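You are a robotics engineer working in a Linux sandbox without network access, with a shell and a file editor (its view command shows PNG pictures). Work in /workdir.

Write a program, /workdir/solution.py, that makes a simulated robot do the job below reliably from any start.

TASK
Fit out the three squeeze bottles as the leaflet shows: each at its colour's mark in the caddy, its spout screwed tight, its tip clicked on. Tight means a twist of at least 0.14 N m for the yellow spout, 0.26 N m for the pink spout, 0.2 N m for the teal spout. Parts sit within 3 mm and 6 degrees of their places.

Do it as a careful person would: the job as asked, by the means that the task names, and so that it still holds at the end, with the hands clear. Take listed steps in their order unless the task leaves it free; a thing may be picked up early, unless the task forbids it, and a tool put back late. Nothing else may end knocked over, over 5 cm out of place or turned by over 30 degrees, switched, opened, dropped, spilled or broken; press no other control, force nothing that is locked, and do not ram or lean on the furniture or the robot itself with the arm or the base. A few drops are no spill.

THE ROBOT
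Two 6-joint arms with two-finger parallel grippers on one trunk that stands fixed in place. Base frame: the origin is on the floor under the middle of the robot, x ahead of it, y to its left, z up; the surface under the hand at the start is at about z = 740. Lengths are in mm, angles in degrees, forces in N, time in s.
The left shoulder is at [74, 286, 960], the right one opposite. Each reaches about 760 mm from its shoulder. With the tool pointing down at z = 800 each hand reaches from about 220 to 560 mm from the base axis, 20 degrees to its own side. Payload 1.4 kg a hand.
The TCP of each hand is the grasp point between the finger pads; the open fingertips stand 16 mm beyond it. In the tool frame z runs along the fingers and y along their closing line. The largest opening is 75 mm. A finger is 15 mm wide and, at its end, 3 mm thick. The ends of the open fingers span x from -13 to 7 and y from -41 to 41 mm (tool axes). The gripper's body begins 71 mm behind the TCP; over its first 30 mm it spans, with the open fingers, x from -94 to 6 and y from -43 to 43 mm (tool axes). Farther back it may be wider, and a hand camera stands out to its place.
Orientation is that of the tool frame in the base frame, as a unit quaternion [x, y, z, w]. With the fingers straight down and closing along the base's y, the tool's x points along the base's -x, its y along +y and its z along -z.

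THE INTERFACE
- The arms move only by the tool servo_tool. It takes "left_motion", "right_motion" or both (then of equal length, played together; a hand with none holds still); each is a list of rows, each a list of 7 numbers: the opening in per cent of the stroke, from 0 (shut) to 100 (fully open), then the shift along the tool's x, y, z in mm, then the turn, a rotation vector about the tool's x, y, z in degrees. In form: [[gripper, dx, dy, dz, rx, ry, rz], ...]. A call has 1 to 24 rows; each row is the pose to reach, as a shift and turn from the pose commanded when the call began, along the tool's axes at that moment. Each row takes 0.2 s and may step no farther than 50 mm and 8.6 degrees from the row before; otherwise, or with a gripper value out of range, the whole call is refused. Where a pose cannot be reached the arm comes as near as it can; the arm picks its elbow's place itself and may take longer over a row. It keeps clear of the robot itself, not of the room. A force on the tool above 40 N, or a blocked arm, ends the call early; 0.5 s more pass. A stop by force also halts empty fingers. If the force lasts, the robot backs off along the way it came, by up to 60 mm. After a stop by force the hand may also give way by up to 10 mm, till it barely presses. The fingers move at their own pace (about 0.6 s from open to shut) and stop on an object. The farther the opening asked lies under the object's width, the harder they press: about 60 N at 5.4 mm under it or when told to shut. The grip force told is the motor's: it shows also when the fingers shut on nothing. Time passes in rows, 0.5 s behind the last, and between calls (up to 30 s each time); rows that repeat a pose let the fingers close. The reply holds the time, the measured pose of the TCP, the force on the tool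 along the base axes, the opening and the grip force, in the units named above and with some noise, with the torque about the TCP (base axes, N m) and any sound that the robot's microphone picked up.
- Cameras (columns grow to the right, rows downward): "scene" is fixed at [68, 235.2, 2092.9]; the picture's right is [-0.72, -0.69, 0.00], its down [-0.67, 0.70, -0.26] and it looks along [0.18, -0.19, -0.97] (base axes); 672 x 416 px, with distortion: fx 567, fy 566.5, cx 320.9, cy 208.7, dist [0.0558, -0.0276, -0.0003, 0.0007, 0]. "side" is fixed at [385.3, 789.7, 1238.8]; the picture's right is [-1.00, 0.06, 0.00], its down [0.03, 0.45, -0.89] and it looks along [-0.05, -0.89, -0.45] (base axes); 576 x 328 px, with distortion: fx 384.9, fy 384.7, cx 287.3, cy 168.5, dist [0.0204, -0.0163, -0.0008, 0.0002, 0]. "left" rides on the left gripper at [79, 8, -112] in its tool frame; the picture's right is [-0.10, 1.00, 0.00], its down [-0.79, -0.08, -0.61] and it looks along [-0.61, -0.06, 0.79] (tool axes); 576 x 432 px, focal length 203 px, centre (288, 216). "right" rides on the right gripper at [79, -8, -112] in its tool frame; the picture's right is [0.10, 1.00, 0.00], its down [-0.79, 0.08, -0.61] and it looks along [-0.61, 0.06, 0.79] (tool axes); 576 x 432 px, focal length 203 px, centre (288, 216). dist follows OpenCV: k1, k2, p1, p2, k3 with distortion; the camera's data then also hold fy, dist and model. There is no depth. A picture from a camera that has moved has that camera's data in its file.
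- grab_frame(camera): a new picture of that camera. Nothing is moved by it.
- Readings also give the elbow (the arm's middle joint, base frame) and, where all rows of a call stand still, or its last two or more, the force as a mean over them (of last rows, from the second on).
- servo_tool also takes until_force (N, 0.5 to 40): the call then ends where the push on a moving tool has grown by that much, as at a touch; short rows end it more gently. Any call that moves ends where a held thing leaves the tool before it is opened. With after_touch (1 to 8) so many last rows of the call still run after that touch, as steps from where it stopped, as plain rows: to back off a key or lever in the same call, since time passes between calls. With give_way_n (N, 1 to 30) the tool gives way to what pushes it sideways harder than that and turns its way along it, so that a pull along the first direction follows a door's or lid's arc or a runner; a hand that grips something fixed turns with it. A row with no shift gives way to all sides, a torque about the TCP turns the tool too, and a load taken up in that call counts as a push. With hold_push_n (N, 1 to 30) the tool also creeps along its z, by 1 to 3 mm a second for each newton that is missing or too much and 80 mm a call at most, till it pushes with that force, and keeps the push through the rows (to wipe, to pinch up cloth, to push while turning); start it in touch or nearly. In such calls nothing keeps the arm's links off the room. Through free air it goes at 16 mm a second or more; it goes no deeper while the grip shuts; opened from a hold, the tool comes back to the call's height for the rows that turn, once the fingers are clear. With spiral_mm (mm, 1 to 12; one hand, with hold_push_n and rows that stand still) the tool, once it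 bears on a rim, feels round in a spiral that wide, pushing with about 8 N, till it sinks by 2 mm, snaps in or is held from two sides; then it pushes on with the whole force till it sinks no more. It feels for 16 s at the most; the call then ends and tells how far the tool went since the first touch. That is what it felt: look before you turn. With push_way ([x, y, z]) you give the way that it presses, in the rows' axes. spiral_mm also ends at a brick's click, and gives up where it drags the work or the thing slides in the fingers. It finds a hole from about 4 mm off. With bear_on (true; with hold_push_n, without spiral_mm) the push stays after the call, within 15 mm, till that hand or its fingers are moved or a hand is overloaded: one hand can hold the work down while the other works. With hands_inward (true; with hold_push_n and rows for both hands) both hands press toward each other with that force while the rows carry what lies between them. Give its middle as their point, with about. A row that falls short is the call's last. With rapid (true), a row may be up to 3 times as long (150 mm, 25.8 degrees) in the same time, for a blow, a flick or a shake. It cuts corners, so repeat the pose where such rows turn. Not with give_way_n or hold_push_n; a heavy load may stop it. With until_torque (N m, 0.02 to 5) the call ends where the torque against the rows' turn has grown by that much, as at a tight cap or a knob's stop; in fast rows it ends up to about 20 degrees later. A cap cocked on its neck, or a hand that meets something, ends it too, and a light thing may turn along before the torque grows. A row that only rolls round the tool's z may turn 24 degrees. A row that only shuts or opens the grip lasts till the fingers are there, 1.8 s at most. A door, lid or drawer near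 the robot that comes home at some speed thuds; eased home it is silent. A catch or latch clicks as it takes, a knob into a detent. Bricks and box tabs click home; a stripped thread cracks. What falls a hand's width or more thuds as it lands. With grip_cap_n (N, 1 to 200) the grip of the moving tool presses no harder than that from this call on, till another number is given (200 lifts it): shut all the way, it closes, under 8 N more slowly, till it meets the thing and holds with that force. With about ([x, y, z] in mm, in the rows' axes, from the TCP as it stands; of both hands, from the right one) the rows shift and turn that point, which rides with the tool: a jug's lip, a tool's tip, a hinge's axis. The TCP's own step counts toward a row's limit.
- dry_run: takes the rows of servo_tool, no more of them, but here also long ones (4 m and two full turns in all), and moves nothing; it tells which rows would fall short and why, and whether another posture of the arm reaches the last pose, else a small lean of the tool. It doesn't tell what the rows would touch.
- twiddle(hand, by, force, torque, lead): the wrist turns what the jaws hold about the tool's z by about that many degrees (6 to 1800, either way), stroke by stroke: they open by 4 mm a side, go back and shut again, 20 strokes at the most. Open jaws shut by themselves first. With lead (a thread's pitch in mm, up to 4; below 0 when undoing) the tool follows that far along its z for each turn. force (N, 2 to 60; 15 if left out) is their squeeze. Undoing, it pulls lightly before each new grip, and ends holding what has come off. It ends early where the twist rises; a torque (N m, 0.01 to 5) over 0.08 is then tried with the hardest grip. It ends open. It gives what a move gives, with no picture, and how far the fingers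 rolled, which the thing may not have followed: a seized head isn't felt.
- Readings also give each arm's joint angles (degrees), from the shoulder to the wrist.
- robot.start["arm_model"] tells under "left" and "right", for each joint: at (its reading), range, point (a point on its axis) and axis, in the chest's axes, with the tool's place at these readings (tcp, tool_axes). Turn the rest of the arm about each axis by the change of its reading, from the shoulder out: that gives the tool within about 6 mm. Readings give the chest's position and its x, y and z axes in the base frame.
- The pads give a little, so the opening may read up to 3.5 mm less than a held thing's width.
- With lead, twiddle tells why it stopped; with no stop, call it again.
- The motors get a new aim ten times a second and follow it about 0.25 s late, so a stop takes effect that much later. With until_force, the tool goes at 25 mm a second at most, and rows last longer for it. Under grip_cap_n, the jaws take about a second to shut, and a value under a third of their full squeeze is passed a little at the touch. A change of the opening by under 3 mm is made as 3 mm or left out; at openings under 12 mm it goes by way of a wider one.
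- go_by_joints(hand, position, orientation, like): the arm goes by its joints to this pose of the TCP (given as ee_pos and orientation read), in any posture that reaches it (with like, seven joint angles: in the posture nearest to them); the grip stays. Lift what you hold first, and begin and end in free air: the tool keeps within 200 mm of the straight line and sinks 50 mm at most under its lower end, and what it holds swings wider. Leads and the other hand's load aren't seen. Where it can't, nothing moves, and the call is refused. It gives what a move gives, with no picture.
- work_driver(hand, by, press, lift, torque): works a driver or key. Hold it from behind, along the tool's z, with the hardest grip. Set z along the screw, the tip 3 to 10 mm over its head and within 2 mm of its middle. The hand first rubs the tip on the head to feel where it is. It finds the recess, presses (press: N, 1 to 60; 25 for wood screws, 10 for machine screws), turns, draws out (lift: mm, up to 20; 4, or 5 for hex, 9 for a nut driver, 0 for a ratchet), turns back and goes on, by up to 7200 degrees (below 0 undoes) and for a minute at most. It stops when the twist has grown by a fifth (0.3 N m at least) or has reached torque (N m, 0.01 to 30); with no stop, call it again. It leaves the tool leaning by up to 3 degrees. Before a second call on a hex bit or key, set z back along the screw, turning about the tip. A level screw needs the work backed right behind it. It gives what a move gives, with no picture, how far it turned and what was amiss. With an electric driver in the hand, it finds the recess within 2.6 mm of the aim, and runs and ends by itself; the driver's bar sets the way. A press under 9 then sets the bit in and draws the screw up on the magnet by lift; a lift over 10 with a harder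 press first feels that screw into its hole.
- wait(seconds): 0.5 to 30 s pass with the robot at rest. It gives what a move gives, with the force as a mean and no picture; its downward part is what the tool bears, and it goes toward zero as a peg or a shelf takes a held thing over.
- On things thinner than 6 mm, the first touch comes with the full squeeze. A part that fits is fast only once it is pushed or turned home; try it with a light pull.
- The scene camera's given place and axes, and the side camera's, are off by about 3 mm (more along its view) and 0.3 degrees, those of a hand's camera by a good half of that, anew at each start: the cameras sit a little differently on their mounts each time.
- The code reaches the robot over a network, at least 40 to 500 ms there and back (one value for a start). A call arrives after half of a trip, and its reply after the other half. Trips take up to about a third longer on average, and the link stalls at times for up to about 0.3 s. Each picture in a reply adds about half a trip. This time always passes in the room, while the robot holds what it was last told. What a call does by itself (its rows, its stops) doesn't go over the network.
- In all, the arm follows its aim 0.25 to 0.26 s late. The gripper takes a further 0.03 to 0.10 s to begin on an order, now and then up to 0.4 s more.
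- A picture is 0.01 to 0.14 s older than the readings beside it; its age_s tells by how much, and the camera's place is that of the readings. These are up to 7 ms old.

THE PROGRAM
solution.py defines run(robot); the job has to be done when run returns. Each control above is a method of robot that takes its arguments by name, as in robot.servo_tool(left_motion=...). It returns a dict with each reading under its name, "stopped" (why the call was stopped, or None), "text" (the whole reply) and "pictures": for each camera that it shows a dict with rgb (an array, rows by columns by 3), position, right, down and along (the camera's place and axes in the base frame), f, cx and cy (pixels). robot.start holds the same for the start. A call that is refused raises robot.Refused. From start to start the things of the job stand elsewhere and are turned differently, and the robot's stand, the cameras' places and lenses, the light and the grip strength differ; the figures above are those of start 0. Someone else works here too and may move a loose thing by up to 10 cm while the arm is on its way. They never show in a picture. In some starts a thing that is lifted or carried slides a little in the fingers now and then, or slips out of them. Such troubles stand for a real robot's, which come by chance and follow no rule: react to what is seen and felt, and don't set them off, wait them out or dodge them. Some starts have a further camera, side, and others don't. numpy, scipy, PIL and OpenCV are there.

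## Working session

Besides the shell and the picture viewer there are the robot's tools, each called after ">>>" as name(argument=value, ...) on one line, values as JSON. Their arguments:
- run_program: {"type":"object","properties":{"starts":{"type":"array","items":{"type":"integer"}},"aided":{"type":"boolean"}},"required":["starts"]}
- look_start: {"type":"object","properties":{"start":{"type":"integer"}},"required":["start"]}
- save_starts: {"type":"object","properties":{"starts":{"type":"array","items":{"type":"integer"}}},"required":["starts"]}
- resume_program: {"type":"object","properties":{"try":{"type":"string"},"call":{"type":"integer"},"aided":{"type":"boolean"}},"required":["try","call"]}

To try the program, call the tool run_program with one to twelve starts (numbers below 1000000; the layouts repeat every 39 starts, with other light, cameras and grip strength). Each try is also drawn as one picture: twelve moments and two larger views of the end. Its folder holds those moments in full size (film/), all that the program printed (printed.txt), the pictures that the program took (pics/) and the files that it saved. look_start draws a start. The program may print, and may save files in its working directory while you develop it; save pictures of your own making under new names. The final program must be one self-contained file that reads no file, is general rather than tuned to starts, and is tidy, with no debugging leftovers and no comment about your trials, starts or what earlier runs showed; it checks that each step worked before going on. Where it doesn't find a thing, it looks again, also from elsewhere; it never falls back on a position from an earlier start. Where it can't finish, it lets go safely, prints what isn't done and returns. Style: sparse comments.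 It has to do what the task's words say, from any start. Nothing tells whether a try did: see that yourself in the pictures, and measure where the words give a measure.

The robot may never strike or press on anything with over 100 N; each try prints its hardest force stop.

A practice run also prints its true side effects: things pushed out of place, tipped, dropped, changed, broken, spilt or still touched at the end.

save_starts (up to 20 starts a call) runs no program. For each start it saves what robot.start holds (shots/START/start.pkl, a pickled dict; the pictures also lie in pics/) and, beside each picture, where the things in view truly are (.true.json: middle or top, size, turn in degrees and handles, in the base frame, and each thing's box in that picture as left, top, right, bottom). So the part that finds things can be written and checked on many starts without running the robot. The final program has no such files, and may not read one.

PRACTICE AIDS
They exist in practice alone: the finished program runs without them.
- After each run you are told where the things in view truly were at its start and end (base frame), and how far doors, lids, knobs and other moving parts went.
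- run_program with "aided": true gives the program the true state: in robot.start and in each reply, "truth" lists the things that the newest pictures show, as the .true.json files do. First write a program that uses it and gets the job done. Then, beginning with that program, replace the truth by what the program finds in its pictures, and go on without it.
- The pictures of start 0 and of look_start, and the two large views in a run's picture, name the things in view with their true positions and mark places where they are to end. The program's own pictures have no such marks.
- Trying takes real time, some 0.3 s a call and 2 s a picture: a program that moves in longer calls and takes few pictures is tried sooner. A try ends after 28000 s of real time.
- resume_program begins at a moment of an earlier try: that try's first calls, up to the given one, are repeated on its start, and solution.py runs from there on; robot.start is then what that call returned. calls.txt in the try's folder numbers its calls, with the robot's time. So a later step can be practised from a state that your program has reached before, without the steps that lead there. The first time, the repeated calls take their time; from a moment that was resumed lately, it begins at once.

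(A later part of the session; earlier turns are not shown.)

>>> run_program(starts=[108,124,145,140,128,141,130,132,138,119,129,147], aided=true)

```text
start 108: the program ran to its end; ended at 1817 s after 877 calls; force stops 0; side effects: none; picture: runs/033_start108/film.png
truly, at the start (base frame, mm): bottle caddy middle [490.0, -45.0, 767.0], turned -88.0 degrees; yellow squeeze bottle middle [467.0, 129.0, 801.0], turned 103.0 degrees; pink squeeze bottle middle [415.0, 291.0, 761.0], turned 8.0 degrees; teal squeeze bottle middle [367.0, 141.0, 801.0], turned -124.0 degrees; yellow spout middle [564.0, -342.0, 752.0], turned 129.0 degrees; yellow tip middle [381.0, -91.0, 755.0], turned 3.0 degrees; pink spout middle [370.0, -259.0, 765.0], turned 134.0 degrees; pink tip middle [360.0, 2.0, 755.0], turned 41.0 degrees; teal spout middle [494.0, -268.0, 765.0], turned -3.0 degrees; teal tip middle [358.0, -57.0, 755.0], turned -12.0 degrees; bottle board middle [455.0, -46.0, 744.0], turned -88.0 degrees
truly, at the end (base frame, mm): bottle caddy middle [451.0, -10.0, 767.0], turned -26.0 degrees; yellow squeeze bottle middle [395.0, 16.0, 809.0], turned 72.0 degrees; pink squeeze bottle middle [451.0, -11.0, 809.0], turned -130.0 degrees; teal squeeze bottle middle [506.0, -38.0, 809.0], turned 82.0 degrees; yellow spout middle [395.0, 16.0, 870.0], turned -143.0 degrees; yellow tip middle [395.0, 16.0, 889.0], turned -145.0 degrees; pink spout middle [451.0, -11.0, 870.0], turned 62.0 degrees; pink tip middle [451.0, -11.0, 889.0], turned -59.0 degrees; teal spout middle [506.0, -38.0, 870.0], turned -63.0 degrees; teal tip middle [506.0, -38.0, 889.0], turned 147.0 degrees
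[ WARN:0@91.689] global loadsave.cpp:1063 imwrite_ Unsupported depth image for selected encoder is fallbacked to CV_8U.
All three bottles are fitted out.

start 124: the program ran to its end; ended at 1425 s after 789 calls; force stops 0; side effects: none; picture: runs/033_start124/film.png
truly, at the start (base frame, mm): bottle caddy middle [390.0, 85.0, 767.0], turned -95.0 degrees; yellow squeeze bottle middle [437.0, 242.0, 801.0], turned 164.0 degrees; pink squeeze bottle middle [474.0, 341.0, 801.0], turned 69.0 degrees; teal squeeze bottle middle [290.0, 303.0, 801.0], turned -15.0 degrees; yellow spout middle [319.0, -195.0, 756.0], turned 141.0 degrees; yellow tip middle [306.0, 58.0, 755.0], turned 75.0 degrees; pink spout middle [256.0, -97.0, 765.0], turned 39.0 degrees; pink tip middle [249.0, 151.0, 749.0], turned -154.0 degrees; teal spout middle [441.0, -59.0, 765.0], turned 20.0 degrees; teal tip middle [270.0, 126.0, 755.0], turned 31.0 degrees; bottle board middle [356.0, 88.0, 744.0], turned -95.0 degrees; bottle leaflet middle [655.0, 208.0, 873.0], turned -80.0 degrees
truly, at the end (base frame, mm): bottle caddy middle [379.0, 72.0, 767.0], turned -157.0 degrees; yellow squeeze bottle middle [436.0, 96.0, 809.0], turned 129.0 degrees; pink squeeze bottle middle [379.0, 72.0, 809.0], turned -23.0 degrees; teal squeeze bottle middle [322.0, 48.0, 809.0], turned -179.0 degrees; yellow spout middle [436.0, 96.0, 870.0], turned 28.0 degrees; yellow tip middle [436.0, 96.0, 889.0], turned -97.0 degrees; pink spout middle [379.0, 72.0, 870.0], turned -142.0 degrees; pink tip middle [379.0, 72.0, 889.0], turned 19.0 degrees; teal spout middle [322.0, 48.0, 870.0], turned 82.0 degrees; teal tip middle [322.0, 48.0, 889.0], turned 42.0 degrees
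[ WARN:0@89.506] global loadsave.cpp:1063 imwrite_ Unsupported depth image for selected encoder is fallbacked to CV_8U.
All three bottles are fitted out.

start 145: the program ran to its end; ended at 1571 s after 856 calls; force stops 0; side effects: none; picture: runs/033_start145/film.png
truly, at the start (base frame, mm): bottle caddy middle [400.0, -90.0, 767.0], turned -90.0 degrees; yellow squeeze bottle middle [430.0, 70.0, 801.0], turned -159.0 degrees; pink squeeze bottle middle [399.0, 172.0, 801.0], turned 113.0 degrees; teal squeeze bottle middle [273.0, 137.0, 801.0], turned 129.0 degrees; yellow spout middle [478.0, -353.0, 756.0], turned 67.0 degrees; yellow tip middle [305.0, -160.0, 758.0], turned -90.0 degrees; pink spout middle [315.0, -221.0, 765.0], turned 170.0 degrees; pink tip middle [344.0, -4.0, 755.0], turned 2.0 degrees; teal spout middle [371.0, -302.0, 765.0], turned 47.0 degrees; teal tip middle [321.0, -119.0, 755.0], turned -20.0 degrees; bottle board middle [365.0, -90.0, 744.0], turned -90.0 degrees; bottle leaflet middle [645.0, -85.0, 873.0], turned -77.0 degrees
truly, at the end (base frame, mm): bottle caddy middle [347.0, -57.0, 767.0], turned -22.0 degrees; yellow squeeze bottle middle [290.0, -34.0, 809.0], turned 171.0 degrees; pink squeeze bottle middle [347.0, -58.0, 809.0], turned 45.0 degrees; teal squeeze bottle middle [405.0, -80.0, 809.0], turned 137.0 degrees; yellow spout middle [290.0, -34.0, 870.0], turned 137.0 degrees; yellow tip middle [290.0, -34.0, 889.0], turned -30.0 degrees; pink spout middle [347.0, -58.0, 870.0], turned 47.0 degrees; pink tip middle [347.0, -58.0, 889.0], turned -95.0 degrees; teal spout middle [405.0, -80.0, 870.0], turned 91.0 degrees; teal tip middle [405.0, -80.0, 889.0], turned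 -142.0 degrees
[ WARN:0@109.470] global loadsave.cpp:1063 imwrite_ Unsupported depth image for selected encoder is fallbacked to CV_8U.
Trouble: the right arm was stopped
Trouble: the yellow spout is not where it was
All three bottles are fitted out.

start 140: the program ran to its end; ended at 1626 s after 887 calls; force stops 0; side effects: none; picture: runs/033_start140/film.png
truly, at the start (base frame, mm): bottle caddy middle [450.0, 60.0, 767.0], turned -90.0 degrees; yellow squeeze bottle middle [513.0, 229.0, 801.0], turned 177.0 degrees; pink squeeze bottle middle [574.0, 294.0, 761.0], turned -94.0 degrees; teal squeeze bottle middle [347.0, 325.0, 801.0], turned 23.0 degrees; yellow spout middle [440.0, -185.0, 765.0], turned -84.0 degrees; yellow tip middle [355.0, -10.0, 758.0], turned -90.0 degrees; pink spout middle [373.0, -155.0, 765.0], turned 107.0 degrees; pink tip middle [376.0, 182.0, 755.0], turned -73.0 degrees; teal spout middle [555.0, -127.0, 751.0], turned 16.0 degrees; teal tip middle [387.0, 31.0, 755.0], turned 17.0 degrees; bottle board middle [415.0, 60.0, 744.0], turned -90.0 degrees
truly, at the end (base frame, mm): bottle caddy middle [413.0, 93.0, 767.0], turned -164.0 degrees; yellow squeeze bottle middle [472.0, 110.0, 809.0], turned 143.0 degrees; pink squeeze bottle middle [413.0, 93.0, 809.0], turned -173.0 degrees; teal squeeze bottle middle [353.0, 75.0, 809.0], turned 4.0 degrees; yellow spout middle [472.0, 110.0, 870.0], turned -141.0 degrees; yellow tip middle [472.0, 110.0, 889.0], turned -43.0 degrees; pink spout middle [413.0, 93.0, 870.0], turned -124.0 degrees; pink tip middle [413.0, 93.0, 889.0], turned 91.0 degrees; teal spout middle [353.0, 75.0, 870.0], turned -72.0 degrees; teal tip middle [353.0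, 75.0, 889.0], turned -75.0 degrees
[ WARN:0@82.056] global loadsave.cpp:1063 imwrite_ Unsupported depth image for selected encoder is fallbacked to CV_8U.
Trouble: the grip missed the teal tip
Trouble: the pink bottle is not where it was
All three bottles are fitted out.

start 128: the program ran to its end; ended at 1537 s after 824 calls; force stops 0; side effects: none; picture: runs/033_start128/film.png
truly, at the start (base frame, mm): bottle caddy middle [400.0, -40.0, 767.0], turned -90.0 degrees; yellow squeeze bottle middle [370.0, 104.0, 801.0], turned -89.0 degrees; pink squeeze bottle middle [397.0, 175.0, 801.0], turned 79.0 degrees; teal squeeze bottle middle [305.0, 195.0, 801.0], turned 127.0 degrees; yellow spout middle [354.0, -351.0, 752.0], turned -123.0 degrees; yellow tip middle [274.0, -105.0, 755.0], turned -73.0 degrees; pink spout middle [316.0, -264.0, 765.0], turned -16.0 degrees; pink tip middle [306.0, 86.0, 755.0], turned 36.0 degrees; teal spout middle [468.0, -215.0, 756.0], turned 119.0 degrees; teal tip middle [309.0, -4.0, 755.0], turned -40.0 degrees; bottle board middle [365.0, -40.0, 744.0], turned -90.0 degrees; bottle leaflet middle [681.0, 15.0, 873.0], turned -101.0 degrees
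truly, at the end (base frame, mm): bottle caddy middle [393.0, -54.0, 767.0], turned -34.0 degrees; yellow squeeze bottle middle [341.0, -18.0, 809.0], turned -127.0 degrees; pink squeeze bottle middle [392.0, -54.0, 809.0], turned 14.0 degrees; teal squeeze bottle middle [444.0, -89.0, 809.0], turned 81.0 degrees; yellow spout middle [341.0, -18.0, 870.0], turned 154.0 degrees; yellow tip middle [341.0, -18.0, 889.0], turned 71.0 degrees; pink spout middle [392.0, -54.0, 870.0], turned 16.0 degrees; pink tip middle [392.0, -54.0, 889.0], turned 70.0 degrees; teal spout middle [444.0, -89.0, 870.0], turned 112.0 degrees; teal tip middle [444.0, -89.0, 889.0], turned -41.0 degrees
[ WARN:0@89.754] global loadsave.cpp:1063 imwrite_ Unsupported depth image for selected encoder is fallbacked to CV_8U.
All three bottles are fitted out.

start 141: the program ran to its end; ended at 1582 s after 851 calls; force stops 0; side effects: none; picture: runs/033_start141/film.png
truly, at the start (base frame, mm): bottle caddy middle [476.0, 18.0, 767.0], turned 71.0 degrees; yellow squeeze bottle middle [460.0, 225.0, 801.0], turned -90.0 degrees; pink squeeze bottle middle [460.0, 305.0, 801.0], turned -90.0 degrees; teal squeeze bottle middle [393.0, 337.0, 801.0], turned 139.0 degrees; yellow spout middle [558.0, -151.0, 752.0], turned 142.0 degrees; yellow tip middle [355.0, -10.0, 758.0], turned -90.0 degrees; pink spout middle [352.0, -135.0, 765.0], turned -175.0 degrees; pink tip middle [347.0, 177.0, 755.0], turned -2.0 degrees; teal spout middle [507.0, -141.0, 765.0], turned -124.0 degrees; teal tip middle [340.0, 30.0, 755.0], turned 164.0 degrees; bottle board middle [415.0, 60.0, 744.0], turned -90.0 degrees
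truly, at the end (base frame, mm): bottle caddy middle [418.0, 84.0, 767.0], turned 15.0 degrees; yellow squeeze bottle middle [357.0, 69.0, 809.0], turned -98.0 degrees; pink squeeze bottle middle [418.0, 85.0, 809.0], turned -163.0 degrees; teal squeeze bottle middle [478.0, 99.0, 809.0], turned 83.0 degrees; yellow spout middle [357.0, 69.0, 870.0], turned -122.0 degrees; yellow tip middle [357.0, 69.0, 889.0], turned -44.0 degrees; pink spout middle [418.0, 85.0, 870.0], turned 66.0 degrees; pink tip middle [418.0, 85.0, 889.0], turned 63.0 degrees; teal spout middle [478.0, 99.0, 870.0], turned -144.0 degrees; teal tip middle [478.0, 99.0, 889.0], turned 58.0 degrees
[ WARN:0@159.970] global loadsave.cpp:1063 imwrite_ Unsupported depth image for selected encoder is fallbacked to CV_8U.
Trouble: the left arm was stopped
All three bottles are fitted out.

start 130: the program ran to its end; ended at 1706 s after 876 calls; force stops 0; side effects: none; picture: runs/033_start130/film.png
truly, at the start (base frame, mm): bottle caddy middle [408.0, -10.0, 767.0], turned -72.0 degrees; yellow squeeze bottle middle [510.0, 139.0, 761.0], turned -90.0 degrees; pink squeeze bottle middle [336.0, 192.0, 801.0], turned 120.0 degrees; teal squeeze bottle middle [265.0, 180.0, 801.0], turned 99.0 degrees; yellow spout middle [359.0, -354.0, 752.0], turned 92.0 degrees; yellow tip middle [311.0, -78.0, 755.0], turned -55.0 degrees; pink spout middle [310.0, -222.0, 765.0], turned 93.0 degrees; pink tip middle [291.0, 85.0, 755.0], turned 137.0 degrees; teal spout middle [393.0, -194.0, 765.0], turned 122.0 degrees; teal tip middle [267.0, -25.0, 755.0], turned -64.0 degrees; bottle board middle [360.0, -7.0, 744.0], turned -88.0 degrees
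truly, at the end (base frame, mm): bottle caddy middle [383.0, -24.0, 767.0], turned -21.0 degrees; yellow squeeze bottle middle [324.0, -1.0, 809.0], turned 116.0 degrees; pink squeeze bottle middle [382.0, -24.0, 809.0], turned 51.0 degrees; teal squeeze bottle middle [440.0, -47.0, 809.0], turned 66.0 degrees; yellow spout middle [324.0, -1.0, 870.0], turned -133.0 degrees; yellow tip middle [324.0, -1.0, 889.0], turned 130.0 degrees; pink spout middle [382.0, -24.0, 870.0], turned 54.0 degrees; pink tip middle [382.0, -24.0, 889.0], turned 84.0 degrees; teal spout middle [440.0, -47.0, 870.0], turned 87.0 degrees; teal tip middle [440.0, -47.0, 889.0], turned 133.0 degrees
[ WARN:0@89.890] global loadsave.cpp:1063 imwrite_ Unsupported depth image for selected encoder is fallbacked to CV_8U.
All three bottles are fitted out.

start 132: the program ran to its end; ended at 1810 s after 809 calls; force stops 0; side effects: none; picture: runs/033_start132/film.png
truly, at the start (base frame, mm): bottle caddy middle [422.0, 51.0, 767.0], turned -89.0 degrees; yellow squeeze bottle middle [455.0, 209.0, 801.0], turned -138.0 degrees; pink squeeze bottle middle [442.0, 334.0, 801.0], turned 103.0 degrees; teal squeeze bottle middle [267.0, 259.0, 801.0], turned 24.0 degrees; yellow spout middle [350.0, -256.0, 752.0], turned 134.0 degrees; yellow tip middle [256.0, -17.0, 750.0], turned -156.0 degrees; pink spout middle [303.0, -70.0, 765.0], turned 63.0 degrees; pink tip middle [342.0, 161.0, 755.0], turned -59.0 degrees; teal spout middle [425.0, -153.0, 765.0], turned 11.0 degrees; teal tip middle [274.0, 36.0, 755.0], turned -3.0 degrees; bottle board middle [365.0, 60.0, 744.0], turned -90.0 degrees; bottle leaflet middle [659.0, 108.0, 873.0], turned -101.0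 degrees
truly, at the end (base frame, mm): bottle caddy middle [382.0, 56.0, 767.0], turned -158.0 degrees; yellow squeeze bottle middle [439.0, 79.0, 809.0], turned 164.0 degrees; pink squeeze bottle middle [382.0, 56.0, 809.0], turned 10.0 degrees; teal squeeze bottle middle [324.0, 33.0, 809.0], turned -135.0 degrees; yellow spout middle [439.0, 79.0, 870.0], turned 169.0 degrees; yellow tip middle [439.0, 79.0, 889.0], turned -3.0 degrees; pink spout middle [382.0, 56.0, 870.0], turned 122.0 degrees; pink tip middle [382.0, 56.0, 889.0], turned 46.0 degrees; teal spout middle [324.0, 33.0, 870.0], turned 73.0 degrees; teal tip middle [324.0, 33.0, 889.0], turned 92.0 degrees
[ WARN:0@128.271] global loadsave.cpp:1063 imwrite_ Unsupported depth image for selected encoder is fallbacked to CV_8U.
Trouble: no free way for the right arm
Trouble: no free way for the right arm
All three bottles are fitted out.

start 138: the program ran to its end; ended at 1746 s after 880 calls; force stops 0; side effects: none; picture: runs/033_start138/film.png
truly, at the start (base frame, mm): bottle caddy middle [474.0, -93.0, 767.0], turned -80.0 degrees; yellow squeeze bottle middle [576.0, 82.0, 761.0], turned 89.0 degrees; pink squeeze bottle middle [474.0, 183.0, 801.0], turned -37.0 degrees; teal squeeze bottle middle [358.0, 179.0, 801.0], turned 16.0 degrees; yellow spout middle [479.0, -354.0, 765.0], turned -164.0 degrees; yellow tip middle [346.0, -142.0, 758.0], turned -91.0 degrees; pink spout middle [338.0, -224.0, 765.0], turned -76.0 degrees; pink tip middle [296.0, -31.0, 746.0], turned 167.0 degrees; teal spout middle [415.0, -257.0, 765.0], turned 33.0 degrees; teal tip middle [386.0, -69.0, 755.0], turned 17.0 degrees; bottle board middle [407.0, -73.0, 744.0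], turned -91.0 degrees
truly, at the end (base frame, mm): bottle caddy middle [400.0, -58.0, 767.0], turned -20.0 degrees; yellow squeeze bottle middle [342.0, -37.0, 809.0], turned 22.0 degrees; pink squeeze bottle middle [400.0, -58.0, 809.0], turned 160.0 degrees; teal squeeze bottle middle [459.0, -79.0, 809.0], turned -28.0 degrees; yellow spout middle [342.0, -37.0, 870.0], turned 126.0 degrees; yellow tip middle [342.0, -37.0, 889.0], turned -68.0 degrees; pink spout middle [400.0, -58.0, 870.0], turned 45.0 degrees; pink tip middle [400.0, -58.0, 889.0], turned 78.0 degrees; teal spout middle [459.0, -79.0, 870.0], turned 75.0 degrees; teal tip middle [459.0, -79.0, 889.0], turned -69.0 degrees
[ WARN:0@168.747] global loadsave.cpp:1063 imwrite_ Unsupported depth image for selected encoder is fallbacked to CV_8U.
All three bottles are fitted out.

start 119: the program ran to its end; ended at 2450 s after 1206 calls; force stops 0; side effects: none; picture: runs/033_start119/film.png
truly, at the start (base frame, mm): bottle caddy middle [500.0, 60.0, 767.0], turned -90.0 degrees; yellow squeeze bottle middle [456.0, 230.0, 801.0], turned -117.0 degrees; pink squeeze bottle middle [543.0, 309.0, 801.0], turned 134.0 degrees; teal squeeze bottle middle [302.0, 309.0, 761.0], turned 91.0 degrees; yellow spout middle [458.0, -187.0, 765.0], turned -141.0 degrees; yellow tip middle [405.0, -10.0, 758.0], turned -90.0 degrees; pink spout middle [401.0, -108.0, 765.0], turned 103.0 degrees; pink tip middle [405.0, 184.0, 755.0], turned 32.0 degrees; teal spout middle [549.0, -115.0, 765.0], turned 108.0 degrees; teal tip middle [421.0, 45.0, 755.0], turned -58.0 degrees; bottle board middle [465.0, 60.0, 744.0], turned -90.0 degrees
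truly, at the end (base frame, mm): bottle caddy middle [456.0, 27.0, 767.0], turned -148.0 degrees; yellow squeeze bottle middle [509.0, 59.0, 809.0], turned -65.0 degrees; pink squeeze bottle middle [456.0, 27.0, 809.0], turned 59.0 degrees; teal squeeze bottle middle [404.0, -6.0, 809.0], turned 172.0 degrees; yellow spout middle [509.0, 59.0, 870.0], turned 66.0 degrees; yellow tip middle [509.0, 59.0, 889.0], turned -56.0 degrees; pink spout middle [456.0, 27.0, 870.0], turned -178.0 degrees; pink tip middle [456.0, 27.0, 889.0], turned 44.0 degrees; teal spout middle [404.0, -6.0, 870.0], turned 89.0 degrees; teal tip middle [404.0, -6.0, 889.0], turned -122.0 degrees
[ WARN:0@89.708] global loadsave.cpp:1063 imwrite_ Unsupported depth image for selected encoder is fallbacked to CV_8U.
Trouble: the teal bottle does not go on
Trouble: the teal bottle is not where it was
Trouble: the right arm was stopped
All three bottles are fitted out.

start 129: the program ran to its end; ended at 1932 s after 952 calls; force stops 0; side effects: none; picture: runs/033_start129/film.png
truly, at the start (base frame, mm): bottle caddy middle [500.0, -40.0, 767.0], turned -90.0 degrees; yellow squeeze bottle middle [535.0, 123.0, 801.0], turned 78.0 degrees; pink squeeze bottle middle [505.0, 298.0, 761.0], turned 179.0 degrees; teal squeeze bottle middle [301.0, 147.0, 761.0], turned 93.0 degrees; yellow spout middle [507.0, -353.0, 752.0], turned 116.0 degrees; yellow tip middle [433.0, -78.0, 755.0], turned 64.0 degrees; pink spout middle [387.0, -274.0, 765.0], turned 94.0 degrees; pink tip middle [374.0, -24.0, 755.0], turned 36.0 degrees; teal spout middle [543.0, -219.0, 765.0], turned 34.0 degrees; teal tip middle [375.0, -57.0, 755.0], turned 94.0 degrees; bottle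 board middle [465.0, -40.0, 744.0], turned -90.0 degrees
truly, at the end (base frame, mm): bottle caddy middle [456.0, 2.0, 767.0], turned -32.0 degrees; yellow squeeze bottle middle [403.0, 35.0, 809.0], turned 27.0 degrees; pink squeeze bottle middle [455.0, 2.0, 809.0], turned 20.0 degrees; teal squeeze bottle middle [509.0, -31.0, 809.0], turned 4.0 degrees; yellow spout middle [403.0, 35.0, 870.0], turned -134.0 degrees; yellow tip middle [403.0, 35.0, 889.0], turned 47.0 degrees; pink spout middle [455.0, 2.0, 870.0], turned 46.0 degrees; pink tip middle [455.0, 2.0, 889.0], turned 88.0 degrees; teal spout middle [509.0, -31.0, 870.0], turned -15.0 degrees; teal tip middle [509.0, -31.0, 889.0], turned -75.0 degrees
Trouble: the right arm was stopped
Trouble: the teal spout is not where it was
[ WARN:0@1245.194] global loadsave.cpp:1063 imwrite_ Unsupported depth image for selected encoder is fallbacked to CV_8U.
All three bottles are fitted out.

start 147: the program ran to its end; ended at 1819 s after 821 calls; force stops 0; side effects: none; picture: runs/033_start147/film.png
truly, at the start (base frame, mm): bottle caddy middle [490.0, -45.0, 767.0], turned -88.0 degrees; yellow squeeze bottle middle [467.0, 129.0, 801.0], turned 103.0 degrees; pink squeeze bottle middle [415.0, 291.0, 761.0], turned 8.0 degrees; teal squeeze bottle middle [367.0, 141.0, 801.0], turned -124.0 degrees; yellow spout middle [564.0, -342.0, 752.0], turned 129.0 degrees; yellow tip middle [381.0, -91.0, 755.0], turned 3.0 degrees; pink spout middle [370.0, -259.0, 765.0], turned 134.0 degrees; pink tip middle [360.0, 2.0, 755.0], turned 41.0 degrees; teal spout middle [494.0, -268.0, 765.0], turned -3.0 degrees; teal tip middle [358.0, -57.0, 755.0], turned -12.0 degrees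; bottle board middle [455.0, -46.0, 744.0], turned -88.0 degrees
truly, at the end (base frame, mm): bottle caddy middle [452.0, -10.0, 767.0], turned -25.0 degrees; yellow squeeze bottle middle [396.0, 16.0, 809.0], turned 84.0 degrees; pink squeeze bottle middle [452.0, -10.0, 809.0], turned -128.0 degrees; teal squeeze bottle middle [507.0, -36.0, 809.0], turned 152.0 degrees; yellow spout middle [396.0, 16.0, 870.0], turned -132.0 degrees; yellow tip middle [396.0, 16.0, 889.0], turned -34.0 degrees; pink spout middle [452.0, -10.0, 870.0], turned 74.0 degrees; pink tip middle [452.0, -10.0, 889.0], turned -109.0 degrees; teal spout middle [507.0, -36.0, 870.0], turned -36.0 degrees; teal tip middle [507.0, -36.0, 889.0], turned 105.0 degrees
[ WARN:0@100.058] global loadsave.cpp:1063 imwrite_ Unsupported depth image for selected encoder is fallbacked to CV_8U.
All three bottles are fitted out.
```

```bash
cd /workdir/dev && cp -r src src_old8 && python final.py && wc /workdir/solution.py && python t50.py 033 200 | head -80
```

```text
undefined set()
unused set()
unread attributes set()
2756 lines; over 120/130/140: 0 0 0
  2755  16181 127900 /workdir/solution.py
tart119 the teal bottle does not go on call 392 carry_out < put teal bottle slant 0 left 25.79 [7.6 5.6] true [390.0, -1.0, 836.0] y-46 t24 true [552.0, -115.0, 765.0] y19 t90 ERR [-5 -5 12] tilt 3/24
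tart119 the teal bottle is not where it was call 404 set_down < loose teal bottle 0.12 0.50 0.00 [-4.9 0. 0. ] 0.01 ERR [-12  15 -30] tilt 0/90
tart119 the right arm was stopped call 474 pass_through < STOPPED stopped in row 9 (right hand): the held thing left the tool; the commanded pose is now the measured one [] 
tart129 the right arm was stopped call 37 pass_through < STOPPED stopped in row 4 (right hand): the held thing left the tool; the commanded pose is now the measured one [] 
tart129 the teal spout is not where it was call 352 set_down < loose teal spout 0.09 0.34 0.17 [ 0.3 -6.1 0. ] 2.60 ERR [ 11 -13   1] tilt 118/118
tart132 yellow tip < loose yellow tip 0.59 0.94 0.89 [-0.4 0.3 0.3] 5.03 
tart132 no free way for the right arm call 62 close_in < loose yellow tip 0.21 0.65 0.56 [-1.5 -1.5 0.3] 6.10 
tart132 yellow tip < loose yellow tip 0.72 0.94 0.92 [0.4 1.5 0.4] 23.04 
tart132 no free way for the right arm call 653 close_in < loose yellow tip 0.63 0.66 0.79 [-0.5 0.9 0.2] 8.86 
tart140 the grip missed the teal tip call 67 carry_out < gripped teal tip 0.00 21.0 ERR [ 18 -16   0] tilt 90/90
tart140 the pink bottle is not where it was call 165 sight < loose pink bottle 0.20 0.50 0.00 [5.8 3.7 0. ] 4.76 ERR [0 0 0] tilt 89/90
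tart141 the left arm was stopped call 110 line < STOPPED stopped in row 9 (left hand): the held thing left the tool; the commanded pose is now the measured one [] 
tart145 the right arm was stopped call 284 line < STOPPED stopped in row 7 (right hand): the held thing left the tool; the commanded pose is now the measured one [] 
tart145 the yellow spout is not where it was call 334 set_down < loose yellow spout 0.13 0.33 0.38 [-5. -1.5 -0. ] 0.00 ERR [ -6 -10   0] tilt 0/0
```

>>> run_program(starts=[1001,1002,1003,1004,1005,1006,1007,1008,1009,1010,1011,1012], aided=false)

```text
start 1001: the program ran to its end; ended at 1455 s after 727 calls; force stops 0; side effects: none; picture: runs/034_start1001/film.png
truly, at the start (base frame, mm): bottle caddy middle [491.0, -27.0, 767.0], turned -4.0 degrees; yellow squeeze bottle middle [527.0, 111.0, 801.0], turned -82.0 degrees; pink squeeze bottle middle [450.0, 197.0, 801.0], turned 78.0 degrees; teal squeeze bottle middle [367.0, 148.0, 801.0], turned -136.0 degrees; yellow spout middle [454.0, -300.0, 765.0], turned 105.0 degrees; yellow tip middle [421.0, -115.0, 755.0], turned 32.0 degrees; pink spout middle [389.0, -186.0, 765.0], turned -67.0 degrees; pink tip middle [408.0, 63.0, 755.0], turned 62.0 degrees; teal spout middle [473.0, -208.0, 765.0], turned -129.0 degrees; teal tip middle [298.0, -89.0, 746.0], turned -177.0 degrees; bottle board middle [458.0, -37.0, 744.0], turned -92.0 degrees
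truly, at the end (base frame, mm): bottle caddy middle [448.0, -45.0, 767.0], turned -21.0 degrees; yellow squeeze bottle middle [391.0, -23.0, 809.0], turned -158.0 degrees; pink squeeze bottle middle [448.0, -45.0, 809.0], turned 8.0 degrees; teal squeeze bottle middle [506.0, -67.0, 809.0], turned 151.0 degrees; yellow spout middle [391.0, -23.0, 870.0], turned 28.0 degrees; yellow tip middle [391.0, -23.0, 889.0], turned -61.0 degrees; pink spout middle [448.0, -45.0, 870.0], turned 64.0 degrees; pink tip middle [448.0, -45.0, 889.0], turned -96.0 degrees; teal spout middle [506.0, -67.0, 870.0], turned 52.0 degrees; teal tip middle [506.0, -67.0, 889.0], turned -44.0 degrees
All three bottles are fitted out.

start 1002: the program ran to its end; ended at 1730 s after 899 calls; force stops 0; side effects: none; picture: runs/034_start1002/film.png
truly, at the start (base frame, mm): bottle caddy middle [401.0, 62.0, 767.0], turned -91.0 degrees; yellow squeeze bottle middle [438.0, 211.0, 801.0], turned 58.0 degrees; pink squeeze bottle middle [410.0, 405.0, 761.0], turned -177.0 degrees; teal squeeze bottle middle [313.0, 278.0, 801.0], turned 19.0 degrees; yellow spout middle [444.0, -215.0, 765.0], turned -5.0 degrees; yellow tip middle [305.0, -7.0, 758.0], turned -91.0 degrees; pink spout middle [362.0, -152.0, 765.0], turned -11.0 degrees; pink tip middle [328.0, 154.0, 755.0], turned 64.0 degrees; teal spout middle [479.0, -154.0, 752.0], turned 54.0 degrees; teal tip middle [280.0, 86.0, 755.0], turned 73.0 degrees; bottle board middle [366.0, 62.0, 744.0], turned -91.0 degrees; bottle leaflet middle [618.0, -29.0, 873.0], turned -91.0 degrees
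truly, at the end (base frame, mm): bottle caddy middle [380.0, 25.0, 767.0], turned -156.0 degrees; yellow squeeze bottle middle [437.0, 50.0, 809.0], turned 15.0 degrees; pink squeeze bottle middle [380.0, 26.0, 809.0], turned 69.0 degrees; teal squeeze bottle middle [324.0, 1.0, 809.0], turned -88.0 degrees; yellow spout middle [437.0, 50.0, 870.0], turned -132.0 degrees; yellow tip middle [437.0, 50.0, 889.0], turned -129.0 degrees; pink spout middle [380.0, 26.0, 870.0], turned -31.0 degrees; pink tip middle [380.0, 26.0, 889.0], turned 34.0 degrees; teal spout middle [324.0, 1.0, 870.0], turned 118.0 degrees; teal tip middle [324.0, 1.0, 889.0], turned -75.0 degrees
Trouble: the left arm was stopped
All three bottles are fitted out.

start 1003: the program ran to its end; ended at 1606 s after 778 calls; force stops 0; side effects: none; picture: runs/034_start1003/film.png
truly, at the start (base frame, mm): bottle caddy middle [400.0, -90.0, 767.0], turned -90.0 degrees; yellow squeeze bottle middle [430.0, 70.0, 801.0], turned -159.0 degrees; pink squeeze bottle middle [399.0, 172.0, 801.0], turned 113.0 degrees; teal squeeze bottle middle [273.0, 137.0, 801.0], turned 129.0 degrees; yellow spout middle [478.0, -353.0, 756.0], turned 67.0 degrees; yellow tip middle [305.0, -160.0, 758.0], turned -90.0 degrees; pink spout middle [315.0, -221.0, 765.0], turned 170.0 degrees; pink tip middle [344.0, -4.0, 755.0], turned 2.0 degrees; teal spout middle [371.0, -302.0, 765.0], turned 47.0 degrees; teal tip middle [321.0, -119.0, 755.0], turned -20.0 degrees; bottle board middle [365.0, -90.0, 744.0], turned -90.0 degrees; bottle leaflet middle [645.0, -85.0, 873.0], turned -77.0 degrees
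truly, at the end (base frame, mm): bottle caddy middle [343.0, -78.0, 767.0], turned -29.0 degrees; yellow squeeze bottle middle [289.0, -48.0, 809.0], turned 172.0 degrees; pink squeeze bottle middle [343.0, -78.0, 809.0], turned 49.0 degrees; teal squeeze bottle middle [397.0, -108.0, 809.0], turned 143.0 degrees; yellow spout middle [289.0, -48.0, 870.0], turned 124.0 degrees; yellow tip middle [289.0, -48.0, 889.0], turned 0.0 degrees; pink spout middle [343.0, -78.0, 870.0], turned 54.0 degrees; pink tip middle [343.0, -78.0, 889.0], turned 58.0 degrees; teal spout middle [397.0, -108.0, 870.0], turned 18.0 degrees; teal tip middle [397.0, -108.0, 889.0], turned -50.0 degrees
Trouble: the yellow spout is not where it was
All three bottles are fitted out.

start 1004: the program ran to its end; ended at 1721 s after 859 calls; force stops 0; side effects: none; picture: runs/034_start1004/film.png
truly, at the start (base frame, mm): bottle caddy middle [485.0, 14.0, 767.0], turned 62.0 degrees; yellow squeeze bottle middle [410.0, 161.0, 801.0], turned -2.0 degrees; pink squeeze bottle middle [518.0, 191.0, 801.0], turned 159.0 degrees; teal squeeze bottle middle [377.0, 348.0, 761.0], turned 178.0 degrees; yellow spout middle [504.0, -233.0, 765.0], turned -1.0 degrees; yellow tip middle [371.0, -31.0, 755.0], turned -62.0 degrees; pink spout middle [362.0, -189.0, 765.0], turned -102.0 degrees; pink tip middle [307.0, 111.0, 746.0], turned 42.0 degrees; teal spout middle [457.0, -167.0, 765.0], turned 6.0 degrees; teal tip middle [348.0, 38.0, 755.0], turned 79.0 degrees; bottle board middle [417.0, 8.0, 744.0], turned -91.0 degrees; bottle leaflet middle [726.0, -89.0, 873.0], turned -94.0 degrees
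truly, at the end (base frame, mm): bottle caddy middle [410.0, -63.0, 767.0], turned -18.0 degrees; yellow squeeze bottle middle [351.0, -45.0, 809.0], turned -16.0 degrees; pink squeeze bottle middle [411.0, -64.0, 809.0], turned 92.0 degrees; teal squeeze bottle middle [469.0, -82.0, 809.0], turned -6.0 degrees; yellow spout middle [351.0, -45.0, 870.0], turned 51.0 degrees; yellow tip middle [351.0, -45.0, 889.0], turned -80.0 degrees; pink spout middle [411.0, -64.0, 870.0], turned 51.0 degrees; pink tip middle [411.0, -64.0, 890.0], turned 52.0 degrees; teal spout middle [469.0, -82.0, 870.0], turned -152.0 degrees; teal tip middle [469.0, -82.0, 889.0], turned -58.0 degrees
Trouble: the teal tip is not where it was
All three bottles are fitted out.

start 1005: the program ran to its end; ended at 1640 s after 864 calls; force stops 0; side effects: none; picture: runs/034_start1005/film.png
truly, at the start (base frame, mm): bottle caddy middle [490.0, -45.0, 767.0], turned -88.0 degrees; yellow squeeze bottle middle [467.0, 129.0, 801.0], turned 103.0 degrees; pink squeeze bottle middle [415.0, 291.0, 761.0], turned 8.0 degrees; teal squeeze bottle middle [367.0, 141.0, 801.0], turned -124.0 degrees; yellow spout middle [564.0, -341.0, 752.0], turned 129.0 degrees; yellow tip middle [381.0, -91.0, 755.0], turned 3.0 degrees; pink spout middle [370.0, -259.0, 765.0], turned 134.0 degrees; pink tip middle [360.0, 3.0, 755.0], turned 41.0 degrees; teal spout middle [494.0, -267.0, 765.0], turned -3.0 degrees; teal tip middle [358.0, -57.0, 755.0], turned -12.0 degrees; bottle board middle [455.0, -46.0, 744.0], turned -88.0 degrees
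truly, at the end (base frame, mm): bottle caddy middle [452.0, -14.0, 767.0], turned -29.0 degrees; yellow squeeze bottle middle [397.0, 16.0, 809.0], turned 74.0 degrees; pink squeeze bottle middle [451.0, -15.0, 809.0], turned -134.0 degrees; teal squeeze bottle middle [505.0, -44.0, 809.0], turned 177.0 degrees; yellow spout middle [397.0, 16.0, 870.0], turned -139.0 degrees; yellow tip middle [397.0, 16.0, 889.0], turned -80.0 degrees; pink spout middle [451.0, -15.0, 870.0], turned 2.0 degrees; pink tip middle [451.0, -15.0, 889.0], turned -51.0 degrees; teal spout middle [505.0, -44.0, 870.0], turned -122.0 degrees; teal tip middle [505.0, -44.0, 889.0], turned -22.0 degrees
All three bottles are fitted out.

start 1006: the program ran to its end; ended at 1514 s after 808 calls; force stops 0; side effects: none; picture: runs/034_start1006/film.png
truly, at the start (base frame, mm): bottle caddy middle [473.0, 151.0, 766.0], turned 108.0 degrees; yellow squeeze bottle middle [408.0, 294.0, 801.0], turned -78.0 degrees; pink squeeze bottle middle [486.0, 443.0, 761.0], turned -20.0 degrees; teal squeeze bottle middle [343.0, 349.0, 801.0], turned -173.0 degrees; yellow spout middle [485.0, -156.0, 755.0], turned -179.0 degrees; yellow tip middle [275.0, 41.0, 755.0], turned 49.0 degrees; pink spout middle [369.0, -119.0, 765.0], turned 58.0 degrees; pink tip middle [320.0, 210.0, 755.0], turned -22.0 degrees; teal spout middle [431.0, -29.0, 765.0], turned -52.0 degrees; teal tip middle [327.0, 139.0, 755.0], turned 20.0 degrees; bottle board middle [365.0, 110.0, 744.0], turned -90.0 degrees; bottle leaflet middle [672.0, 36.0, 873.0], turned -84.0 degrees
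truly, at the end (base frame, mm): bottle caddy middle [385.0, 46.0, 767.0], turned 25.0 degrees; yellow squeeze bottle middle [329.0, 20.0, 809.0], turned -179.0 degrees; pink squeeze bottle middle [386.0, 46.0, 809.0], turned -144.0 degrees; teal squeeze bottle middle [442.0, 72.0, 809.0], turned 128.0 degrees; yellow spout middle [329.0, 20.0, 870.0], turned 121.0 degrees; yellow tip middle [329.0, 20.0, 889.0], turned -62.0 degrees; pink spout middle [386.0, 46.0, 870.0], turned -44.0 degrees; pink tip middle [386.0, 46.0, 889.0], turned 63.0 degrees; teal spout middle [442.0, 72.0, 870.0], turned -138.0 degrees; teal tip middle [442.0, 72.0, 889.0], turned -93.0 degrees
All three bottles are fitted out.

start 1007: the program ran to its end; ended at 1796 s after 865 calls; force stops 0; side effects: none; picture: runs/034_start1007/film.png
truly, at the start (base frame, mm): bottle caddy middle [395.0, 13.0, 767.0], turned -92.0 degrees; yellow squeeze bottle middle [420.0, 169.0, 801.0], turned 8.0 degrees; pink squeeze bottle middle [445.0, 264.0, 801.0], turned 172.0 degrees; teal squeeze bottle middle [365.0, 254.0, 801.0], turned 146.0 degrees; yellow spout middle [380.0, -316.0, 752.0], turned 69.0 degrees; yellow tip middle [238.0, 40.0, 746.0], turned -8.0 degrees; pink spout middle [312.0, -190.0, 765.0], turned -124.0 degrees; pink tip middle [294.0, 56.0, 755.0], turned 126.0 degrees; teal spout middle [412.0, -227.0, 765.0], turned -11.0 degrees; teal tip middle [326.0, -25.0, 755.0], turned -161.0 degrees; bottle board middle [360.0, 15.0, 744.0], turned -92.0 degrees; bottle leaflet middle [670.0, -97.0, 873.0], turned -107.0 degrees
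truly, at the end (base frame, mm): bottle caddy middle [376.0, -83.0, 767.0], turned -22.0 degrees; yellow squeeze bottle middle [319.0, -60.0, 809.0], turned -13.0 degrees; pink squeeze bottle middle [376.0, -83.0, 809.0], turned 86.0 degrees; teal squeeze bottle middle [434.0, -106.0, 809.0], turned 73.0 degrees; yellow spout middle [319.0, -60.0, 870.0], turned 96.0 degrees; yellow tip middle [319.0, -60.0, 889.0], turned 4.0 degrees; pink spout middle [376.0, -83.0, 870.0], turned 52.0 degrees; pink tip middle [376.0, -83.0, 889.0], turned -42.0 degrees; teal spout middle [434.0, -106.0, 870.0], turned 10.0 degrees; teal tip middle [434.0, -106.0, 889.0], turned -108.0 degrees
Trouble: the teal spout is not where it was
All three bottles are fitted out.

start 1008: the program ran to its end; ended at 2092 s after 1091 calls; force stops 0; side effects: none; picture: runs/034_start1008/film.png
truly, at the start (base frame, mm): bottle caddy middle [473.0, 158.0, 767.0], turned 96.0 degrees; yellow squeeze bottle middle [500.0, 296.0, 801.0], turned -93.0 degrees; pink squeeze bottle middle [500.0, 359.0, 801.0], turned 103.0 degrees; teal squeeze bottle middle [259.0, 325.0, 761.0], turned 93.0 degrees; yellow spout middle [403.0, -194.0, 752.0], turned -54.0 degrees; yellow tip middle [360.0, 44.0, 758.0], turned -90.0 degrees; pink spout middle [334.0, -81.0, 765.0], turned -105.0 degrees; pink tip middle [345.0, 211.0, 755.0], turned 35.0 degrees; teal spout middle [435.0, -25.0, 765.0], turned -76.0 degrees; teal tip middle [341.0, 78.0, 755.0], turned 11.0 degrees; bottle board middle [421.0, 114.0, 744.0], turned -90.0 degrees
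truly, at the end (base frame, mm): bottle caddy middle [450.0, 51.0, 767.0], turned 23.0 degrees; yellow squeeze bottle middle [393.0, 26.0, 809.0], turned -173.0 degrees; pink squeeze bottle middle [450.0, 51.0, 809.0], turned 11.0 degrees; teal squeeze bottle middle [507.0, 75.0, 809.0], turned 120.0 degrees; yellow spout middle [393.0, 26.0, 870.0], turned 122.0 degrees; yellow tip middle [393.0, 26.0, 889.0], turned -83.0 degrees; pink spout middle [450.0, 51.0, 870.0], turned 68.0 degrees; pink tip middle [450.0, 51.0, 889.0], turned 125.0 degrees; teal spout middle [507.0, 75.0, 870.0], turned 86.0 degrees; teal tip middle [507.0, 75.0, 889.0], turned 72.0 degrees
Trouble: the teal spout is not where it was
All three bottles are fitted out.

start 1009: the program ran to its end; ended at 1710 s after 971 calls; force stops 0; side effects: none; picture: runs/034_start1009/film.png
truly, at the start (base frame, mm): bottle caddy middle [621.0, -92.0, 766.0], turned -94.0 degrees; yellow squeeze bottle middle [522.0, 52.0, 801.0], turned 153.0 degrees; pink squeeze bottle middle [563.0, 132.0, 801.0], turned 143.0 degrees; teal squeeze bottle middle [463.0, 173.0, 801.0], turned -63.0 degrees; yellow spout middle [523.0, -360.0, 765.0], turned -62.0 degrees; yellow tip middle [430.0, -121.0, 755.0], turned 58.0 degrees; pink spout middle [409.0, -262.0, 765.0], turned 13.0 degrees; pink tip middle [496.0, -15.0, 755.0], turned -67.0 degrees; teal spout middle [521.0, -285.0, 765.0], turned 16.0 degrees; teal tip middle [425.0, -67.0, 755.0], turned -80.0 degrees; bottle board middle [513.0, -96.0, 744.0], turned -92.0 degrees
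truly, at the end (base frame, mm): bottle caddy middle [491.0, -14.0, 767.0], turned -25.0 degrees; yellow squeeze bottle middle [435.0, 13.0, 809.0], turned 118.0 degrees; pink squeeze bottle middle [491.0, -14.0, 809.0], turned 84.0 degrees; teal squeeze bottle middle [547.0, -41.0, 809.0], turned -113.0 degrees; yellow spout middle [435.0, 13.0, 870.0], turned -94.0 degrees; yellow tip middle [435.0, 13.0, 889.0], turned 136.0 degrees; pink spout middle [491.0, -14.0, 870.0], turned 1.0 degrees; pink tip middle [491.0, -14.0, 889.0], turned 56.0 degrees; teal spout middle [547.0, -41.0, 870.0], turned 54.0 degrees; teal tip middle [547.0, -41.0, 889.0], turned -75.0 degrees
All three bottles are fitted out.

start 1010: the program ran to its end; ended at 3397 s after 1985 calls; force stops 0; side effects: none; picture: runs/034_start1010/film.png
truly, at the start (base frame, mm): bottle caddy middle [450.0, 10.0, 767.0], turned -90.0 degrees; yellow squeeze bottle middle [460.0, 175.0, 801.0], turned -90.0 degrees; pink squeeze bottle middle [441.0, 270.0, 801.0], turned -108.0 degrees; teal squeeze bottle middle [367.0, 266.0, 801.0], turned 23.0 degrees; yellow spout middle [540.0, -258.0, 756.0], turned 65.0 degrees; yellow tip middle [355.0, -60.0, 758.0], turned -90.0 degrees; pink spout middle [407.0, -128.0, 765.0], turned -9.0 degrees; pink tip middle [388.0, 49.0, 755.0], turned 115.0 degrees; teal spout middle [510.0, -149.0, 765.0], turned -108.0 degrees; teal tip middle [332.0, 27.0, 755.0], turned 71.0 degrees; bottle board middle [415.0, 10.0, 744.0], turned -90.0 degrees
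truly, at the end (base frame, mm): bottle caddy middle [449.0, 20.0, 767.0], turned -170.0 degrees; yellow squeeze bottle middle [510.0, 32.0, 809.0], turned -78.0 degrees; pink squeeze bottle middle [449.0, 21.0, 809.0], turned 101.0 degrees; teal squeeze bottle middle [387.0, 10.0, 809.0], turned -130.0 degrees; yellow spout middle [510.0, 32.0, 870.0], turned 122.0 degrees; yellow tip middle [510.0, 32.0, 889.0], turned -102.0 degrees; pink spout middle [449.0, 21.0, 870.0], turned 50.0 degrees; pink tip middle [449.0, 21.0, 889.0], turned 53.0 degrees; teal spout middle [387.0, 10.0, 870.0], turned -141.0 degrees; teal tip middle [387.0, 10.0, 889.0], turned 83.0 degrees
Trouble: the left arm was stopped
Trouble: the caddy is not where it was
Trouble: the left arm was stopped
Trouble: the left arm was stopped
Trouble: the right arm was stopped
Trouble: the right arm was stopped
Trouble: the grip missed the yellow spout
Trouble: the left arm was stopped
All three bottles are fitted out.

start 1011: the program ran to its end; ended at 2404 s after 1403 calls; force stops 1, the hardest at 40 N; side effects: none; picture: runs/034_start1011/film.png
truly, at the start (base frame, mm): bottle caddy middle [498.0, -4.0, 767.0], turned -176.0 degrees; yellow squeeze bottle middle [523.0, 148.0, 801.0], turned 34.0 degrees; pink squeeze bottle middle [540.0, 227.0, 801.0], turned -88.0 degrees; teal squeeze bottle middle [471.0, 222.0, 801.0], turned 60.0 degrees; yellow spout middle [539.0, -311.0, 765.0], turned -44.0 degrees; yellow tip middle [432.0, -101.0, 755.0], turned 45.0 degrees; pink spout middle [387.0, -151.0, 765.0], turned 44.0 degrees; pink tip middle [449.0, 87.0, 755.0], turned 64.0 degrees; teal spout middle [512.0, -230.0, 765.0], turned 63.0 degrees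; teal tip middle [375.0, -6.0, 755.0], turned -16.0 degrees; bottle board middle [465.0, -40.0, 744.0], turned -90.0 degrees
truly, at the end (base frame, mm): bottle caddy middle [457.0, -33.0, 767.0], turned 159.0 degrees; yellow squeeze bottle middle [515.0, -54.0, 809.0], turned 2.0 degrees; pink squeeze bottle middle [458.0, -34.0, 809.0], turned -156.0 degrees; teal squeeze bottle middle [399.0, -10.0, 809.0], turned 21.0 degrees; yellow spout middle [515.0, -54.0, 870.0], turned -80.0 degrees; yellow tip middle [515.0, -54.0, 889.0], turned -93.0 degrees; pink spout middle [458.0, -34.0, 870.0], turned 66.0 degrees; pink tip middle [458.0, -34.0, 889.0], turned 105.0 degrees; teal spout middle [399.0, -10.0, 870.0], turned 79.0 degrees; teal tip middle [399.0, -10.0, 889.0], turned -41.0 degrees
Trouble: the left arm was stopped
Trouble: the right arm was stopped
Trouble: the left arm was stopped
All three bottles are fitted out.

start 1012: the program ran to its end; ended at 1664 s after 856 calls; force stops 1, the hardest at 40 N; side effects: none; picture: runs/034_start1012/film.png
truly, at the start (base frame, mm): bottle caddy middle [523.0, 44.0, 766.0], turned 99.0 degrees; yellow squeeze bottle middle [513.0, 214.0, 801.0], turned -159.0 degrees; pink squeeze bottle middle [448.0, 291.0, 801.0], turned 119.0 degrees; teal squeeze bottle middle [378.0, 242.0, 801.0], turned -91.0 degrees; yellow spout middle [488.0, -328.0, 752.0], turned -140.0 degrees; yellow tip middle [331.0, -20.0, 755.0], turned -38.0 degrees; pink spout middle [339.0, -134.0, 765.0], turned -137.0 degrees; pink tip middle [322.0, 86.0, 755.0], turned 119.0 degrees; teal spout middle [419.0, -184.0, 765.0], turned -168.0 degrees; teal tip middle [366.0, 0.0, 755.0], turned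 1.0 degrees; bottle board middle [414.0, 36.0, 744.0], turned -91.0 degrees; bottle leaflet middle [727.0, 9.0, 873.0], turned -102.0 degrees
truly, at the end (base frame, mm): bottle caddy middle [415.0, -39.0, 767.0], turned 162.0 degrees; yellow squeeze bottle middle [474.0, -58.0, 809.0], turned 145.0 degrees; pink squeeze bottle middle [415.0, -40.0, 809.0], turned 26.0 degrees; teal squeeze bottle middle [355.0, -20.0, 809.0], turned -116.0 degrees; yellow spout middle [474.0, -58.0, 870.0], turned 73.0 degrees; yellow tip middle [474.0, -58.0, 889.0], turned -59.0 degrees; pink spout middle [415.0, -40.0, 870.0], turned -169.0 degrees; pink tip middle [415.0, -40.0, 889.0], turned -104.0 degrees; teal spout middle [355.0, -20.0, 870.0], turned 76.0 degrees; teal tip middle [355.0, -20.0, 889.0], turned -12.0 degrees
Trouble: the pink spout is not where it was
All three bottles are fitted out.
```

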